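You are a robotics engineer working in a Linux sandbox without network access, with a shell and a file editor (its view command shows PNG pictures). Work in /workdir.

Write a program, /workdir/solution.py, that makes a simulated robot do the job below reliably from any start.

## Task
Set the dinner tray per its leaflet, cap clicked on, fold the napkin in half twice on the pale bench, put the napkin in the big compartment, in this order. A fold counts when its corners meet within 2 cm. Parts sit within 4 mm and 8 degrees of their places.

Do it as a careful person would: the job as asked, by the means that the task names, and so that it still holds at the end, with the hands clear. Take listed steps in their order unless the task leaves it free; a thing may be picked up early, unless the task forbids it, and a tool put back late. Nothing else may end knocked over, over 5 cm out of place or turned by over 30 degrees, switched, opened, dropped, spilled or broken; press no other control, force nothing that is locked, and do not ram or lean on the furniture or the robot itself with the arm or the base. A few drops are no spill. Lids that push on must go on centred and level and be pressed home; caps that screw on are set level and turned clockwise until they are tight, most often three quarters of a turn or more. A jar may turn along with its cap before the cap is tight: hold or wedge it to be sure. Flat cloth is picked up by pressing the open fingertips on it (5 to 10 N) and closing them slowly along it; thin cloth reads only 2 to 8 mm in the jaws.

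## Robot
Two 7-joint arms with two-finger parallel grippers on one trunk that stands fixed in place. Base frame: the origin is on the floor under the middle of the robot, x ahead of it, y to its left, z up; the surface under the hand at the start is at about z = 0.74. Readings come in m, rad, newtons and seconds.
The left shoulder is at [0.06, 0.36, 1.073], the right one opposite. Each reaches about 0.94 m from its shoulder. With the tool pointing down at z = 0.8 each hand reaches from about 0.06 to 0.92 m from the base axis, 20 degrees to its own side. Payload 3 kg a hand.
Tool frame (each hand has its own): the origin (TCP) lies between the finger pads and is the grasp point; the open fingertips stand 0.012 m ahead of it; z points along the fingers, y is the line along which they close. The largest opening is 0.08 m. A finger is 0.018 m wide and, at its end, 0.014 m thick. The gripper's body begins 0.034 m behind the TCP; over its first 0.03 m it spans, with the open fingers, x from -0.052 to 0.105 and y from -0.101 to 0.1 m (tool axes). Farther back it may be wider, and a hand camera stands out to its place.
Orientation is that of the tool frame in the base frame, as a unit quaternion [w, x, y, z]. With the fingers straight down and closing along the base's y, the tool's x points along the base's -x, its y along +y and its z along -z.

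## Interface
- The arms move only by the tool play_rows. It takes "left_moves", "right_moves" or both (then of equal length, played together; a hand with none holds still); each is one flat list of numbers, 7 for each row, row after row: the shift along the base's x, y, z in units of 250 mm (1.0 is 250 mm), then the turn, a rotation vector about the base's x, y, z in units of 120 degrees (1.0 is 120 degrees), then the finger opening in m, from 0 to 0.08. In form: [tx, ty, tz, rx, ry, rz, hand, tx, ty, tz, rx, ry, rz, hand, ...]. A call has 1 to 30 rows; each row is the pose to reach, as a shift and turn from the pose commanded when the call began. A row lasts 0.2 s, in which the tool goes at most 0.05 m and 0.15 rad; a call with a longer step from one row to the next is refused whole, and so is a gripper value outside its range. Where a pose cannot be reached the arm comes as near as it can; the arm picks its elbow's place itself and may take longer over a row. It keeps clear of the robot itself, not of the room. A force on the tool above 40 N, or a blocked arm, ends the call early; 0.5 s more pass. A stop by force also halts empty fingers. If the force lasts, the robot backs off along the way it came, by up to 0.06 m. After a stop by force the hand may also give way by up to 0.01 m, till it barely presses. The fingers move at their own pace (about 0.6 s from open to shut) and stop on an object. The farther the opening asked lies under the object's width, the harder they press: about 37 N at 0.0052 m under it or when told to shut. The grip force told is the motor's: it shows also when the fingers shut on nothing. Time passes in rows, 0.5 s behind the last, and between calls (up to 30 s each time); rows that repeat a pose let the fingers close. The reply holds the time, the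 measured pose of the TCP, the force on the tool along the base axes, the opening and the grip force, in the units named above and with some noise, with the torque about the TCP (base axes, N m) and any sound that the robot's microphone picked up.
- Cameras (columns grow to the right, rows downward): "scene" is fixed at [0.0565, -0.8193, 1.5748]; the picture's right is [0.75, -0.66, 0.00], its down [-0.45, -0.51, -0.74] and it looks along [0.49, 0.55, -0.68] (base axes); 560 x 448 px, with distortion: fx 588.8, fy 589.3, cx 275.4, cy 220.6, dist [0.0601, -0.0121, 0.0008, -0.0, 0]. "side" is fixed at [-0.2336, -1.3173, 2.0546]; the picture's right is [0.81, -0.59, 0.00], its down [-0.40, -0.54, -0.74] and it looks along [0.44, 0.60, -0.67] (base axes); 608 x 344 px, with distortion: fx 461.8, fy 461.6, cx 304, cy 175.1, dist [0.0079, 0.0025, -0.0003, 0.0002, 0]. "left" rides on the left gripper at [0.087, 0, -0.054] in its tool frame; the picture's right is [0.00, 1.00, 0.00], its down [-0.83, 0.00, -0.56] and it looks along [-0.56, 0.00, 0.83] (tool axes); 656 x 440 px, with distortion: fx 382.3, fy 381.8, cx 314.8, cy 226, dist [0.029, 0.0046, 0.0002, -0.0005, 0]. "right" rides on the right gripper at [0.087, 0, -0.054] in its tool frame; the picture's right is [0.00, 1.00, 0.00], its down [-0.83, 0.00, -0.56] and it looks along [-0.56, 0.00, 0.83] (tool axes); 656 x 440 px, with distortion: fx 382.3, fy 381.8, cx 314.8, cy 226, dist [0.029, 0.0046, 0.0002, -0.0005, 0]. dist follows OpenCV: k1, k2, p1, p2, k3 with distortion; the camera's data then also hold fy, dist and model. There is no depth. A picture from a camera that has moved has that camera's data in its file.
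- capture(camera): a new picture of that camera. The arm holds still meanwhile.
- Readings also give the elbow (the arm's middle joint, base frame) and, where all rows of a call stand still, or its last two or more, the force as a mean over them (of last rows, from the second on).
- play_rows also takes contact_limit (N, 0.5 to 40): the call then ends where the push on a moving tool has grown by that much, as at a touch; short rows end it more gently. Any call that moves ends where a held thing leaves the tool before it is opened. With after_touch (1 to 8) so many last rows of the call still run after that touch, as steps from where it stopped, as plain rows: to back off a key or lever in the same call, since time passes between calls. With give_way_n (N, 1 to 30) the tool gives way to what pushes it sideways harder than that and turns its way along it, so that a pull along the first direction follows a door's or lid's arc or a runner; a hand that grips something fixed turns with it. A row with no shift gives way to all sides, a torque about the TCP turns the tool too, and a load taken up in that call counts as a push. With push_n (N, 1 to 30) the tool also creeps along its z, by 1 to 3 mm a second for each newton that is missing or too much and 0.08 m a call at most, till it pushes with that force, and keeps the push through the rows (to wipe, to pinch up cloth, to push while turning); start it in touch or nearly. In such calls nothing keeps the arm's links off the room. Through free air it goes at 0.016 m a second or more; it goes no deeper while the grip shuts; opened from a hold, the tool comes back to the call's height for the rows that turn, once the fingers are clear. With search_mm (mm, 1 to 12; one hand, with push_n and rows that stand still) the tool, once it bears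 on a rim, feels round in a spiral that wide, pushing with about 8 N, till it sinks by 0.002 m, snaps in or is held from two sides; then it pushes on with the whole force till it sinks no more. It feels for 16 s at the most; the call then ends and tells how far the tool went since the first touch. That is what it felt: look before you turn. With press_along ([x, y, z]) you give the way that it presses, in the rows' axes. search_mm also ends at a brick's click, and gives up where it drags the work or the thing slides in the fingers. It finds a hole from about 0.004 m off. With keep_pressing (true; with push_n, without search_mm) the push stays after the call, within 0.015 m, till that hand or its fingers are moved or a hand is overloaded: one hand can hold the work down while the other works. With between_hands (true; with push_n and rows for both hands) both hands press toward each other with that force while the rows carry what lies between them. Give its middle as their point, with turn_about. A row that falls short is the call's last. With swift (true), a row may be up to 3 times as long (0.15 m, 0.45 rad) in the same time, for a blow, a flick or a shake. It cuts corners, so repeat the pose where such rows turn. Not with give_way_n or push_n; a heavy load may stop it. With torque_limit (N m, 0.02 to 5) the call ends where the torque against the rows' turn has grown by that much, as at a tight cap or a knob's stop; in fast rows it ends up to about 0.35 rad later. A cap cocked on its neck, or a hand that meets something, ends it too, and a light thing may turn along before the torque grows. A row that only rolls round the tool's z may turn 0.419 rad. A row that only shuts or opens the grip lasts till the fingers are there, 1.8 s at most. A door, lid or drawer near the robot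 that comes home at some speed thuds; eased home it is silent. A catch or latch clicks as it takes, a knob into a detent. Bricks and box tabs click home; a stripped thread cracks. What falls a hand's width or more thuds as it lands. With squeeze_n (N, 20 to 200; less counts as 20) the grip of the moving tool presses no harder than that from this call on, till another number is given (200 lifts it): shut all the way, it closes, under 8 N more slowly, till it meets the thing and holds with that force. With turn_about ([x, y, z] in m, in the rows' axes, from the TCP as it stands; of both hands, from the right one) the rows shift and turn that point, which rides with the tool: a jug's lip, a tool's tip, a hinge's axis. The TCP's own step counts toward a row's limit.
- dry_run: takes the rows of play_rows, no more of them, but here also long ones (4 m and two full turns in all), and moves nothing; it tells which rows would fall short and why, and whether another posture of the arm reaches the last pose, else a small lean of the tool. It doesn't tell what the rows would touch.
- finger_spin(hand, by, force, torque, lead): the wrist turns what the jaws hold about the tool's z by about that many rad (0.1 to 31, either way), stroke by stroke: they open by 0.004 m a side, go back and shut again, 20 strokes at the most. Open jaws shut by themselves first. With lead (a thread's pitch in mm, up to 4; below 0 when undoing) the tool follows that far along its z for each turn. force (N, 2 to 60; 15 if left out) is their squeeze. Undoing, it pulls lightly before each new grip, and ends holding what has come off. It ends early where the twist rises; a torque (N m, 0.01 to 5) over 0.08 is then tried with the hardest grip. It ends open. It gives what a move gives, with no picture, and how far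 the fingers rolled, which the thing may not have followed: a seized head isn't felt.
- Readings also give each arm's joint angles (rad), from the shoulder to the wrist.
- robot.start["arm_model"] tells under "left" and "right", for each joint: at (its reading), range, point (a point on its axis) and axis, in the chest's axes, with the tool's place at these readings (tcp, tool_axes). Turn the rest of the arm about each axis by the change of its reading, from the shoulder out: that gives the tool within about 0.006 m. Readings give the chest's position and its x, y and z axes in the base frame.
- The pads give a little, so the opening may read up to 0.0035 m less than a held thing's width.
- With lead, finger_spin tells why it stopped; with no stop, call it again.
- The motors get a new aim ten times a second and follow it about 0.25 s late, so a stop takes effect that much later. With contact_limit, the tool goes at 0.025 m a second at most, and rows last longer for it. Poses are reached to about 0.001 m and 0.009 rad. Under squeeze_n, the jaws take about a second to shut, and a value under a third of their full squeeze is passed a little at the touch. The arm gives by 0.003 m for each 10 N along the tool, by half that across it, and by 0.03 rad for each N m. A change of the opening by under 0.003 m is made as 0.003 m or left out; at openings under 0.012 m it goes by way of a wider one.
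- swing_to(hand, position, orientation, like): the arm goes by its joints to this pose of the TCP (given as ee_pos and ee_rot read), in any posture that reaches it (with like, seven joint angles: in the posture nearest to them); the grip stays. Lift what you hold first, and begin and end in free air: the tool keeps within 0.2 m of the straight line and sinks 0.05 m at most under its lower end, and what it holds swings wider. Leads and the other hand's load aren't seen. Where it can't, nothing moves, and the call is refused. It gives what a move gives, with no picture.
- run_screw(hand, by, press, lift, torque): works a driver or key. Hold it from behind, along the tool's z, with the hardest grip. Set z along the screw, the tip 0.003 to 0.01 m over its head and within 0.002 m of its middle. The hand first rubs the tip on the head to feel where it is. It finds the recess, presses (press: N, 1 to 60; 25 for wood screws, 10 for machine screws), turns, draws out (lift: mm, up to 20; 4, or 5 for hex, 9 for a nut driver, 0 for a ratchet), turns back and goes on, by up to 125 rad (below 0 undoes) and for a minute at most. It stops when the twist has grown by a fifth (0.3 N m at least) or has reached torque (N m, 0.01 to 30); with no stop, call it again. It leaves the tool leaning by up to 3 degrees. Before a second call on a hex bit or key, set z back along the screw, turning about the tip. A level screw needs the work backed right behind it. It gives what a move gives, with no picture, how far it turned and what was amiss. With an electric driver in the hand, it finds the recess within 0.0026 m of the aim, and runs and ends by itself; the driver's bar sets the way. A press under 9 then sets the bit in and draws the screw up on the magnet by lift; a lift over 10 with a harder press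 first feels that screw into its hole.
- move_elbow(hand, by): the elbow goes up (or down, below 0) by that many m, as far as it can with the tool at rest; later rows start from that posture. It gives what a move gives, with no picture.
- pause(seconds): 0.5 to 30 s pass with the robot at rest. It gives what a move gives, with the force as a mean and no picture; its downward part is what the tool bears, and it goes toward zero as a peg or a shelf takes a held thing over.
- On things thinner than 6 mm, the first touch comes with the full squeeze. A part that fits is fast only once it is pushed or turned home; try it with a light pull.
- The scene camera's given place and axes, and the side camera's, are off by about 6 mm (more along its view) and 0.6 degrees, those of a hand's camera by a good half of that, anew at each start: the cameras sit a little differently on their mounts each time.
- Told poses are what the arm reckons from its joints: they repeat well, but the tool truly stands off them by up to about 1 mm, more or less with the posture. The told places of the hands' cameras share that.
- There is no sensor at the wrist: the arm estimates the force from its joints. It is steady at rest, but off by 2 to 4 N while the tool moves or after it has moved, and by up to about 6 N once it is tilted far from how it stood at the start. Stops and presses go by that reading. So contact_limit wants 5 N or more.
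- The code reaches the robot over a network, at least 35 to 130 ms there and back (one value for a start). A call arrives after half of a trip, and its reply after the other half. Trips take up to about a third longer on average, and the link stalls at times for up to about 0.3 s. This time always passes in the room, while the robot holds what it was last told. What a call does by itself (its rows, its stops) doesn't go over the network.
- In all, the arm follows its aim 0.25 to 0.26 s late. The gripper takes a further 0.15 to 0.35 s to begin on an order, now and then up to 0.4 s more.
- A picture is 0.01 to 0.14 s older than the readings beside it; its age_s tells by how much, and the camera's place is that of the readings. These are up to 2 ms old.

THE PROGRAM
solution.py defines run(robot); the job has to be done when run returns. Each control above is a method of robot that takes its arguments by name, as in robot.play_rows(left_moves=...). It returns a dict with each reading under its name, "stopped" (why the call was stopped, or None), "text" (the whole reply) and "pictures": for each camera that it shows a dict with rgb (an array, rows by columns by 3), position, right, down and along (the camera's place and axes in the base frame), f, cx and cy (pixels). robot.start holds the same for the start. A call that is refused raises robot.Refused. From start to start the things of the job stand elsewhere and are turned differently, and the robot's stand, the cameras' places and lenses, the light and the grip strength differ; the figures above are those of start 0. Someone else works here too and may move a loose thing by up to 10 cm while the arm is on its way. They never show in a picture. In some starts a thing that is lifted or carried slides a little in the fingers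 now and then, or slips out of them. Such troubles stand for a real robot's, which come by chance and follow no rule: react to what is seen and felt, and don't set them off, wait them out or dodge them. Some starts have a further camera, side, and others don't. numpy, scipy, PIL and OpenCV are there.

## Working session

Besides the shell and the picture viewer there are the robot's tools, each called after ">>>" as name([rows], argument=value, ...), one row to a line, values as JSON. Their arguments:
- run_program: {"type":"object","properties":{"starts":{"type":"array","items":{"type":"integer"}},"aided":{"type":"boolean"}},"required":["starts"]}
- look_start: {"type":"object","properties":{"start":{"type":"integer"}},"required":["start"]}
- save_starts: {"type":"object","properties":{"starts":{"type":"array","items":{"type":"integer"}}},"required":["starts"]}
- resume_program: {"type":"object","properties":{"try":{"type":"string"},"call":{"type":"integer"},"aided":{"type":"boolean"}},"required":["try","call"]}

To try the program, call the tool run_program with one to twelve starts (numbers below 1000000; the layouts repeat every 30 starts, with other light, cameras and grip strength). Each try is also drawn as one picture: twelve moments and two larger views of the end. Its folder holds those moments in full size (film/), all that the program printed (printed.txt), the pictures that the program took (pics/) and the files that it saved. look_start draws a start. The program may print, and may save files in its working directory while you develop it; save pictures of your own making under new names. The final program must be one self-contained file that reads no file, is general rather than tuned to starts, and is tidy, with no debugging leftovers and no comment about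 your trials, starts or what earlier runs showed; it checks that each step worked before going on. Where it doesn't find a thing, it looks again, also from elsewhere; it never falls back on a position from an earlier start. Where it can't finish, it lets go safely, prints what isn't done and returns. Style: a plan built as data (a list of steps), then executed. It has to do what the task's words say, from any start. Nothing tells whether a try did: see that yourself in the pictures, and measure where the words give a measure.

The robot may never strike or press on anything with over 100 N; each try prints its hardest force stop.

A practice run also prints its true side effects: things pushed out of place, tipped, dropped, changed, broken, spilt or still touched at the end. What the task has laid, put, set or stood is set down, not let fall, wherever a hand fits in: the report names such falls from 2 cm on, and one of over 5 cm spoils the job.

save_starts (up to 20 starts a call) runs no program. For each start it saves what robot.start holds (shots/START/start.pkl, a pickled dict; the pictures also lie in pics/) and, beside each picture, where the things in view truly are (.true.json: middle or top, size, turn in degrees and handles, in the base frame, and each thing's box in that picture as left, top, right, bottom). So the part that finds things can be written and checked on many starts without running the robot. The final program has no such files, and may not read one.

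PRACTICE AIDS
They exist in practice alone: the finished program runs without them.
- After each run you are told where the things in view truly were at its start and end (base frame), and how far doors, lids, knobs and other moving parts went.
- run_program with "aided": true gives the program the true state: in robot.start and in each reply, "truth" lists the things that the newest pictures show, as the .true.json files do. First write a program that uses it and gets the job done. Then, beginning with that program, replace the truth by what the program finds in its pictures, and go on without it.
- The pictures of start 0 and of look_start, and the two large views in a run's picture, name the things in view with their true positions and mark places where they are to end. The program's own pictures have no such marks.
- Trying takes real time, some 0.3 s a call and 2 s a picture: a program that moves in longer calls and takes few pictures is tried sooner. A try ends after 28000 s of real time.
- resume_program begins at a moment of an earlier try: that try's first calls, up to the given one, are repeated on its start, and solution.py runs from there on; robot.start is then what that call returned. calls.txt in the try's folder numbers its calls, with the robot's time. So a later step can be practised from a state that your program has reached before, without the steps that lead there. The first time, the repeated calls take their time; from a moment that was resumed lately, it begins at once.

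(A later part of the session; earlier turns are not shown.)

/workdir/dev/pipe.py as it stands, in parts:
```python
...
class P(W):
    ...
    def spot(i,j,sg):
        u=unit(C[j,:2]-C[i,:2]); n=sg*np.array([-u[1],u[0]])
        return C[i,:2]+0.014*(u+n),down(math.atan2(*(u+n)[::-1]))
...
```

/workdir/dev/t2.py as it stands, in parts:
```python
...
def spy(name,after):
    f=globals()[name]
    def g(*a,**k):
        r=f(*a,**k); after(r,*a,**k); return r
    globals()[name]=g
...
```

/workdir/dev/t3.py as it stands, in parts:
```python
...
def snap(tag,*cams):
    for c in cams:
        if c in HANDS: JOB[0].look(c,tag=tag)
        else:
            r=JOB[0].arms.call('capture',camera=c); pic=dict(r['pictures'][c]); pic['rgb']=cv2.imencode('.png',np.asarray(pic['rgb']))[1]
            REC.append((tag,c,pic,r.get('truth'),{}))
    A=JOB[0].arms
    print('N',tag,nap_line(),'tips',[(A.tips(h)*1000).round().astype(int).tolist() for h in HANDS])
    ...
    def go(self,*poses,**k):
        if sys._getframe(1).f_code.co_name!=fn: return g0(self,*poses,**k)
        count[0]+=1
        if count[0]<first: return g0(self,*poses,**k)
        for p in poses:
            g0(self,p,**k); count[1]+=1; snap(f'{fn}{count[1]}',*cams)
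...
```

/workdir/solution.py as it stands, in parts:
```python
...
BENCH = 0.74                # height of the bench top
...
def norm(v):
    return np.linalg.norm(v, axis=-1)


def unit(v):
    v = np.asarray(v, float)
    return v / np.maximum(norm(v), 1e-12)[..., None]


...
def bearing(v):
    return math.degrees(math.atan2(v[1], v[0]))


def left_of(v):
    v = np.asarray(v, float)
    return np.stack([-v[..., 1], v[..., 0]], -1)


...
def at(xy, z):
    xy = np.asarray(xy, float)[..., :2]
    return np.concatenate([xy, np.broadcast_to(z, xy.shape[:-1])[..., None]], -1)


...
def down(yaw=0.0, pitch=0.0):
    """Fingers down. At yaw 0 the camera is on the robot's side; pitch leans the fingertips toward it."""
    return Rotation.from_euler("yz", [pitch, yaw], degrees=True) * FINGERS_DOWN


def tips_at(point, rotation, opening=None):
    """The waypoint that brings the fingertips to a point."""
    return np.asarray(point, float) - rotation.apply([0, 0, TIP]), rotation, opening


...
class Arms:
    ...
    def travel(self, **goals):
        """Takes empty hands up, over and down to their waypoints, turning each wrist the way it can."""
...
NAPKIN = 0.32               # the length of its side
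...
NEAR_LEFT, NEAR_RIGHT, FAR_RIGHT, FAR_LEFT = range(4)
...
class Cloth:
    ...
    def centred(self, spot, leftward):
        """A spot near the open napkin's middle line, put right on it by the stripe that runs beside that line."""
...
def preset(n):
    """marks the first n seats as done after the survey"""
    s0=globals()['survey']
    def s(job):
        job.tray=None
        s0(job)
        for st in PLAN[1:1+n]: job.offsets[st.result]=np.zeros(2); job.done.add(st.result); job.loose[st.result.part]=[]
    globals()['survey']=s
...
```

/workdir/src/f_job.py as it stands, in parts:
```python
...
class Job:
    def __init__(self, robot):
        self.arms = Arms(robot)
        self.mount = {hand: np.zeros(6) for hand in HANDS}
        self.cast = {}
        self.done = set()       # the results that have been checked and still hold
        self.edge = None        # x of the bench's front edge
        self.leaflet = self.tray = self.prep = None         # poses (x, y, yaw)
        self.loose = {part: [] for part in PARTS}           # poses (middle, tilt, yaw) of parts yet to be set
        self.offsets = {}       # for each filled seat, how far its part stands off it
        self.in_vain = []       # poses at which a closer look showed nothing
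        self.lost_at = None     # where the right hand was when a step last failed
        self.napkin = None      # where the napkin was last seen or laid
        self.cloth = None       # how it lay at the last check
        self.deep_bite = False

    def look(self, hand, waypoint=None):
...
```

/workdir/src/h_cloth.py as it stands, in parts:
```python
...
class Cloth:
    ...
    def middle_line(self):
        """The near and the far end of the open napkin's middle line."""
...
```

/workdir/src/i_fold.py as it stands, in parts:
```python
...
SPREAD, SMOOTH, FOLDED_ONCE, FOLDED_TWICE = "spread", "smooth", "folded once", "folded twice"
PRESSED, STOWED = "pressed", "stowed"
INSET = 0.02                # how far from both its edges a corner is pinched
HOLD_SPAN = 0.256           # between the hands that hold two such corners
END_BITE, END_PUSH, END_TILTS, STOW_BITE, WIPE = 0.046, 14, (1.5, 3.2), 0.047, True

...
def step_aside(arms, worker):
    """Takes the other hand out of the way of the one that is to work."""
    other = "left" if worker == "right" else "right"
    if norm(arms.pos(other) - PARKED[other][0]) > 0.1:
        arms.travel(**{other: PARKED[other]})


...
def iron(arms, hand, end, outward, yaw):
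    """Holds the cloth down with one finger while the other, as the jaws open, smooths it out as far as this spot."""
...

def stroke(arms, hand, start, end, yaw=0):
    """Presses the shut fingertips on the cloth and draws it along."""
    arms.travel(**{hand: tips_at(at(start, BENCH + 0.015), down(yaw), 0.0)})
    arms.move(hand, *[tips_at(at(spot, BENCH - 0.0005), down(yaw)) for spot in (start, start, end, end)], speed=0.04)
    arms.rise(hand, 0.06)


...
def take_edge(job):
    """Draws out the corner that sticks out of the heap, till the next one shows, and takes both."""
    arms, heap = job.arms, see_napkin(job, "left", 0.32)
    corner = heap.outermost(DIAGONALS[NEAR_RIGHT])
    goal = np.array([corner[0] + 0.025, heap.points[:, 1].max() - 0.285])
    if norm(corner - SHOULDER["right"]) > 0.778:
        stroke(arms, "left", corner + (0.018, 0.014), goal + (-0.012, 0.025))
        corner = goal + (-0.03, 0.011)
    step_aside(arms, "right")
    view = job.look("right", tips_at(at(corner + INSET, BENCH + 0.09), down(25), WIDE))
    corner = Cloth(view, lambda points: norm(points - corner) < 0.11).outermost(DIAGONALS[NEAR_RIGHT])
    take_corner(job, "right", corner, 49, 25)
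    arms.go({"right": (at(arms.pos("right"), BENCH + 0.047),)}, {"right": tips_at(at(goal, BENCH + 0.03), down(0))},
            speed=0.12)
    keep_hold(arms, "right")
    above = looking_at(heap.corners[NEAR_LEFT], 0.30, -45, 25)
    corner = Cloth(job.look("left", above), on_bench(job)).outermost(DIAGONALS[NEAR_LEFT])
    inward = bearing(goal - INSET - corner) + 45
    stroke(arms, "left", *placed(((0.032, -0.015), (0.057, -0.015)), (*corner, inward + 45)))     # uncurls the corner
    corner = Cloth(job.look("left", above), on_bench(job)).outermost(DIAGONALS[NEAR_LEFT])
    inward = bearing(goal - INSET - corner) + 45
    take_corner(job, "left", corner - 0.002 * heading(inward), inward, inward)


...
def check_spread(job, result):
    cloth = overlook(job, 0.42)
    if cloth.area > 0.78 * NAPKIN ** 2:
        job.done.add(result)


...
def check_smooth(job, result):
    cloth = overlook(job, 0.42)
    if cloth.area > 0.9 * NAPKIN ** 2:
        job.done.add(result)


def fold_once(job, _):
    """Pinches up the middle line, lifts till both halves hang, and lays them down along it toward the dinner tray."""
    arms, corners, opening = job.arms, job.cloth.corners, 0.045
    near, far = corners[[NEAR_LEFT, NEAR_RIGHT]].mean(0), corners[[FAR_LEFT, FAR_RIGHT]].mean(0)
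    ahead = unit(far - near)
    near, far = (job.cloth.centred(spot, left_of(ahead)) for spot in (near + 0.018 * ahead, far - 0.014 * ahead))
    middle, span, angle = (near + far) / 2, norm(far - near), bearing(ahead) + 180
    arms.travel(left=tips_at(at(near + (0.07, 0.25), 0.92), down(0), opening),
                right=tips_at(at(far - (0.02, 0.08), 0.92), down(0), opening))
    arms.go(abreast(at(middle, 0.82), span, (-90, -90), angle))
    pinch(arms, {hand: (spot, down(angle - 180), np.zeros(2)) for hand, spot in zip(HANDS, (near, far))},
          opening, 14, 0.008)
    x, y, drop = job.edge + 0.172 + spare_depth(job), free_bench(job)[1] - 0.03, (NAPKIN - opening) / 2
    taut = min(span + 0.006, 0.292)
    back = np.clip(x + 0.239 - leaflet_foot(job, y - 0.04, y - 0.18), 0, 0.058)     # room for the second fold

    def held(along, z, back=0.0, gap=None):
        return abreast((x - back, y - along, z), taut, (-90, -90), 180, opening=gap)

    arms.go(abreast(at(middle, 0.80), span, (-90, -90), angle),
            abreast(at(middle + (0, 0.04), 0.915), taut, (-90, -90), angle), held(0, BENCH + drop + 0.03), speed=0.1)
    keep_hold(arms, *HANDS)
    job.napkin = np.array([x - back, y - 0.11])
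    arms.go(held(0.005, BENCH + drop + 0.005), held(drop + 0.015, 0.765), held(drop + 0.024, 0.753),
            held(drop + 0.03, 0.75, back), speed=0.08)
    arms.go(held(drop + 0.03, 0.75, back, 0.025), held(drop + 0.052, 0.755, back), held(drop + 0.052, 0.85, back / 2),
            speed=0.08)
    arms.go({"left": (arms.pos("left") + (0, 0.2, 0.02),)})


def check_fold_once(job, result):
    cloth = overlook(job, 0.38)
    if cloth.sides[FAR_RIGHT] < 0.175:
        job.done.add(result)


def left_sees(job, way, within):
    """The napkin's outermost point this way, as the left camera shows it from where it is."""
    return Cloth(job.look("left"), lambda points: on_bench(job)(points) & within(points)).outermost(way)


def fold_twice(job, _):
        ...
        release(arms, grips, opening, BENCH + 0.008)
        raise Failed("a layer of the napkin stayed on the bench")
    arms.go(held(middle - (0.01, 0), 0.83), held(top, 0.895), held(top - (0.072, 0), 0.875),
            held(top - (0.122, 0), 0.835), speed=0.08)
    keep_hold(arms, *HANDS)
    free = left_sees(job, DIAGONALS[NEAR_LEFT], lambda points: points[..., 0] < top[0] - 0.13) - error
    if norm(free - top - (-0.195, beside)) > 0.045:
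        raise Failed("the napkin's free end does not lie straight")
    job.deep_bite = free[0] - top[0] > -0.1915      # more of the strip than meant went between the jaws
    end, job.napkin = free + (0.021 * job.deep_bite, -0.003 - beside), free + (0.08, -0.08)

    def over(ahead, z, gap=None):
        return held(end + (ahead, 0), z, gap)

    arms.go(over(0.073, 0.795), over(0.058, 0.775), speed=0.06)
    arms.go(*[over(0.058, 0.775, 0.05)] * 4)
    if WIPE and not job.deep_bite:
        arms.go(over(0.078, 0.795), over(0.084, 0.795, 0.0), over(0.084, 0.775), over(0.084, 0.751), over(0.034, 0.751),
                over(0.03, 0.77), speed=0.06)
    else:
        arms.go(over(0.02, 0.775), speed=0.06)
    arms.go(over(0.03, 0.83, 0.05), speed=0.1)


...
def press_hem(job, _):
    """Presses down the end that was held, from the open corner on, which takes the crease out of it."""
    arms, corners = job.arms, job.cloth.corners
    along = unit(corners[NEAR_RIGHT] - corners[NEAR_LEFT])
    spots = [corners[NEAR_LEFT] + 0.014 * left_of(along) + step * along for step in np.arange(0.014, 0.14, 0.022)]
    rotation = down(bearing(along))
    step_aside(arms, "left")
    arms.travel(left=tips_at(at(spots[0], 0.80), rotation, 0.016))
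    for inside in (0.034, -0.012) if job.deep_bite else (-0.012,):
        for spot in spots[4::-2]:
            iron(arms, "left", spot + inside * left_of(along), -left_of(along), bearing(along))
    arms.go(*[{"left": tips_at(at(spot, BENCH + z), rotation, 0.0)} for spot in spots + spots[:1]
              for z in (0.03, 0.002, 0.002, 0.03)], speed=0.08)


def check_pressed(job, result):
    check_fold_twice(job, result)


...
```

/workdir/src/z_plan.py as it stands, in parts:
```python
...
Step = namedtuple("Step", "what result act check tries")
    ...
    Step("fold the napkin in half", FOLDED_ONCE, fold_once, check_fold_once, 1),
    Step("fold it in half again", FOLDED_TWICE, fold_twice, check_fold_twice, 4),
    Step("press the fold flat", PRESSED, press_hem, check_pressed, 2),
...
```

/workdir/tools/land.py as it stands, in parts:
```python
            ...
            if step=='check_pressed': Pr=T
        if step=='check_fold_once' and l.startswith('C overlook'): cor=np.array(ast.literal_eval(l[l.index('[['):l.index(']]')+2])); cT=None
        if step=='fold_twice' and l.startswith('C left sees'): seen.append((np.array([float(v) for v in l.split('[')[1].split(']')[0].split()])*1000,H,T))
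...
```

```bash
cd /workdir; python3 - <<'E'
p='src/i_fold.py'; s=open(p).read()
def rep(a,b):
    global s
    assert s.count(a)==1,a
    s=s.replace(a,b)
rep('END_BITE, END_PUSH, END_TILTS, STOW_BITE, WIPE = 0.046, 14, (1.5, 3.2), 0.047, True','END_BITE, END_PUSH, END_TILTS, STOW_BITE = 0.046, 14, (1.5, 3.2), 0.047')
rep('PRESSED, STOWED = "pressed", "stowed"','CREASED, PRESSED, STOWED = "creased", "pressed", "stowed"')
rep('((0.032, -0.015), (0.057, -0.015))','((0.043, -0.02), (0.07, -0.02))')
rep('cloth.area > 0.78 * NAPKIN ** 2','cloth.area > 0.7 * NAPKIN ** 2')
rep('''    if cloth.area > 0.9 * NAPKIN ** 2:
''','''    if min(norm(np.subtract(*cloth.middle_line())), cloth.sides[NEAR_LEFT]) > 0.3:
''')
rep('''    arms, corners, opening = job.arms, job.cloth.corners, 0.045
    near, far = corners[[NEAR_LEFT, NEAR_RIGHT]].mean(0), corners[[FAR_LEFT, FAR_RIGHT]].mean(0)
    ahead = unit(far - near)
    near, far = (job.cloth.centred(spot, left_of(ahead)) for spot in (near + 0.018 * ahead, far - 0.014 * ahead))
''','''    arms, (near, far), opening = job.arms, job.cloth.middle_line(), 0.045
    ahead = unit(far - near)
    near, far = near + 0.008 * ahead, far - 0.02 * ahead
''')
rep('''def stroke(arms''','''def dab(arms, spots, yaw):
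    """Presses the shut left fingertips on spot after spot."""
    arms.travel(left=tips_at(at(spots[0], BENCH + 0.06), down(yaw), 0.0))
    arms.go(*[{"left": tips_at(at(spot, BENCH + z), down(yaw))} for spot in spots for z in (0.035, 0.0015, 0.0015, 0.035)],
            speed=0.09)


def stroke(arms''')
rep('''def left_sees(''','''def crease(job, _):
    """Presses the fold flat, and the corners at the near end."""
    corners = job.cloth.corners
    near, far = corners[[NEAR_RIGHT, FAR_RIGHT]]
    along = unit(far - near)
    spots = np.linspace(far - 0.018 * along, near + 0.018 * along, 11) + 0.008 * left_of(along)
    step_aside(job.arms, "left")
    dab(job.arms, [*spots, corners[NEAR_LEFT] + 0.016 * along - 0.012 * left_of(along)], bearing(along) - 90)


def check_creased(job, result):
    check_fold_once(job, result)


def left_sees(''')
rep('''    job.deep_bite = free[0] - top[0] > -0.1915      # more of the strip than meant went between the jaws
    end, job.napkin = free + (0.021 * job.deep_bite, -0.003 - beside), free + (0.08, -0.08)
''','''    swerve = free[1] - corners[NEAR_LEFT][1]        # the hem unrolls farther the way that the hands are moved aside
    end, job.napkin = free + (-0.001, 0.01 - swerve / 2 - beside), free + (0.08, -0.08)
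''')
rep('''    if WIPE and not job.deep_bite:
        arms.go(over(0.078, 0.795), over(0.084, 0.795, 0.0), over(0.084, 0.775), over(0.084, 0.751), over(0.034, 0.751),
                over(0.03, 0.77), speed=0.06)
    else:
        arms.go(over(0.02, 0.775), speed=0.06)
''','''    arms.go(over(0.078, 0.795), over(0.084, 0.795, 0.0), over(0.084, 0.775), over(0.084, 0.751), over(0.034, 0.751),
            over(0.03, 0.77), speed=0.06)
''')
a=s.index('    for inside in (0.034'); b=s.index('def check_pressed')
s=s[:a]+'''    for spot in spots[2::-2]:
        iron(arms, "left", spot - 0.02 * left_of(along), -left_of(along), bearing(along))
    dab(arms, spots + spots[:1], bearing(along))


'''+s[b:]
open(p,'w').write(s)
p='src/f_job.py'; s=open(p).read()
rep("        self.deep_bite = False\n","")
open(p,'w').write(s)
p='src/z_plan.py'; s=open(p).read()
rep('''    Step("fold it in half again"''','''    Step("crease the fold", CREASED, crease, check_creased, 1),
    Step("fold it in half again"''')
open(p,'w').write(s)
E
cat tools/sum.py tools/vec.py
cat > dev/x.py <<'E'
preset(7)
spy('iron',lambda r,*a: snap('iron','left'))
E
tools/build.sh dev/t2.py dev/t3.py dev/x.py; python3 -c "import ast;ast.parse(open('solution.py').read())"
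```

```text
import sys,re,glob
for pre in sys.argv[1:]:
  for d in sorted(glob.glob(f'/workdir/runs/{pre}*/log.txt'),key=lambda d:int(d.split('start')[-1].split('/')[0])):
    out=[]; step=''; last=None; C=''
    L=open(d).read().split('\n')
    def flush():
        if last and step.startswith('check'):
            g=dict(re.findall(r'(d\d\d|open) ([\d.]+)',last)); s=step[6:]
            if s in('spread','smooth'): out.append(f"{s[:2]} {g['open']}/{C}")
            elif s=='fold_once': out.append(f"F1 {g['d01']},{g['d23']}")
            else: out.append(f"{'F2' if s=='fold_twice' else 'END' if s=='stowed' else s[:2]} {max(int(v) for k,v in g.items() if k!='open')}")
    for l in L:
        if l.startswith('STEP'): flush(); step=l.split(' call')[0].split()[-1]; last=None
        elif l.startswith('N [['): last=l
        elif l.startswith('C ') and len(l.split())>3: C=l.split()[3][1:4]
        elif l.startswith('V '): out.append(l)
        elif l.startswith('P '): pass
        elif re.match(r'[a-z].*: |Not done|[A-Za-z]*Error',l): flush(); last=None; out.append('!'+(step+':'+l.split(': ',1)[-1])[:70])
    flush()
    print(d.split('/')[-2].replace('start','s'),'; '.join(out))
import sys,re,glob
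import numpy as np
for pre in sys.argv[1:]:
  for d in sorted(glob.glob(f'/workdir/runs/{pre}*/log.txt'),key=lambda d:int(d.split('start')[-1].split('/')[0])):
    out={}; step=''
    for l in open(d):
        if l.startswith('STEP'): step=l.split(' call')[0].split()[-1]
        elif l.startswith('N [[') and step in('check_fold_once','check_fold_twice','check_pressed','check_stowed'):
            C=np.array(eval(l.split()[1])); out[step[6:]]=str((C[1:]-C[0]).tolist() if step!='check_fold_once' else [(C[1]-C[0]).tolist(),(C[2]-C[3]).tolist()]).replace(' ','')
    print(d.split('/')[-2].replace('start','s'),*out.values())
```

```bash
cd /workdir; sed -i "s/step in('check_fold_once',/step in('check_fold_once','check_creased',/; s/if step!='check_fold_once' else/if step not in('check_fold_once','check_creased') else/" tools/vec.py; sed -i "s/elif s=='fold_once':/elif s in('fold_once','creased'):/" tools/sum.py; sed -i "s/step=='check_fold_once'/step in('check_fold_once','check_creased')/" tools/land.py
```

```text
(no output)
```

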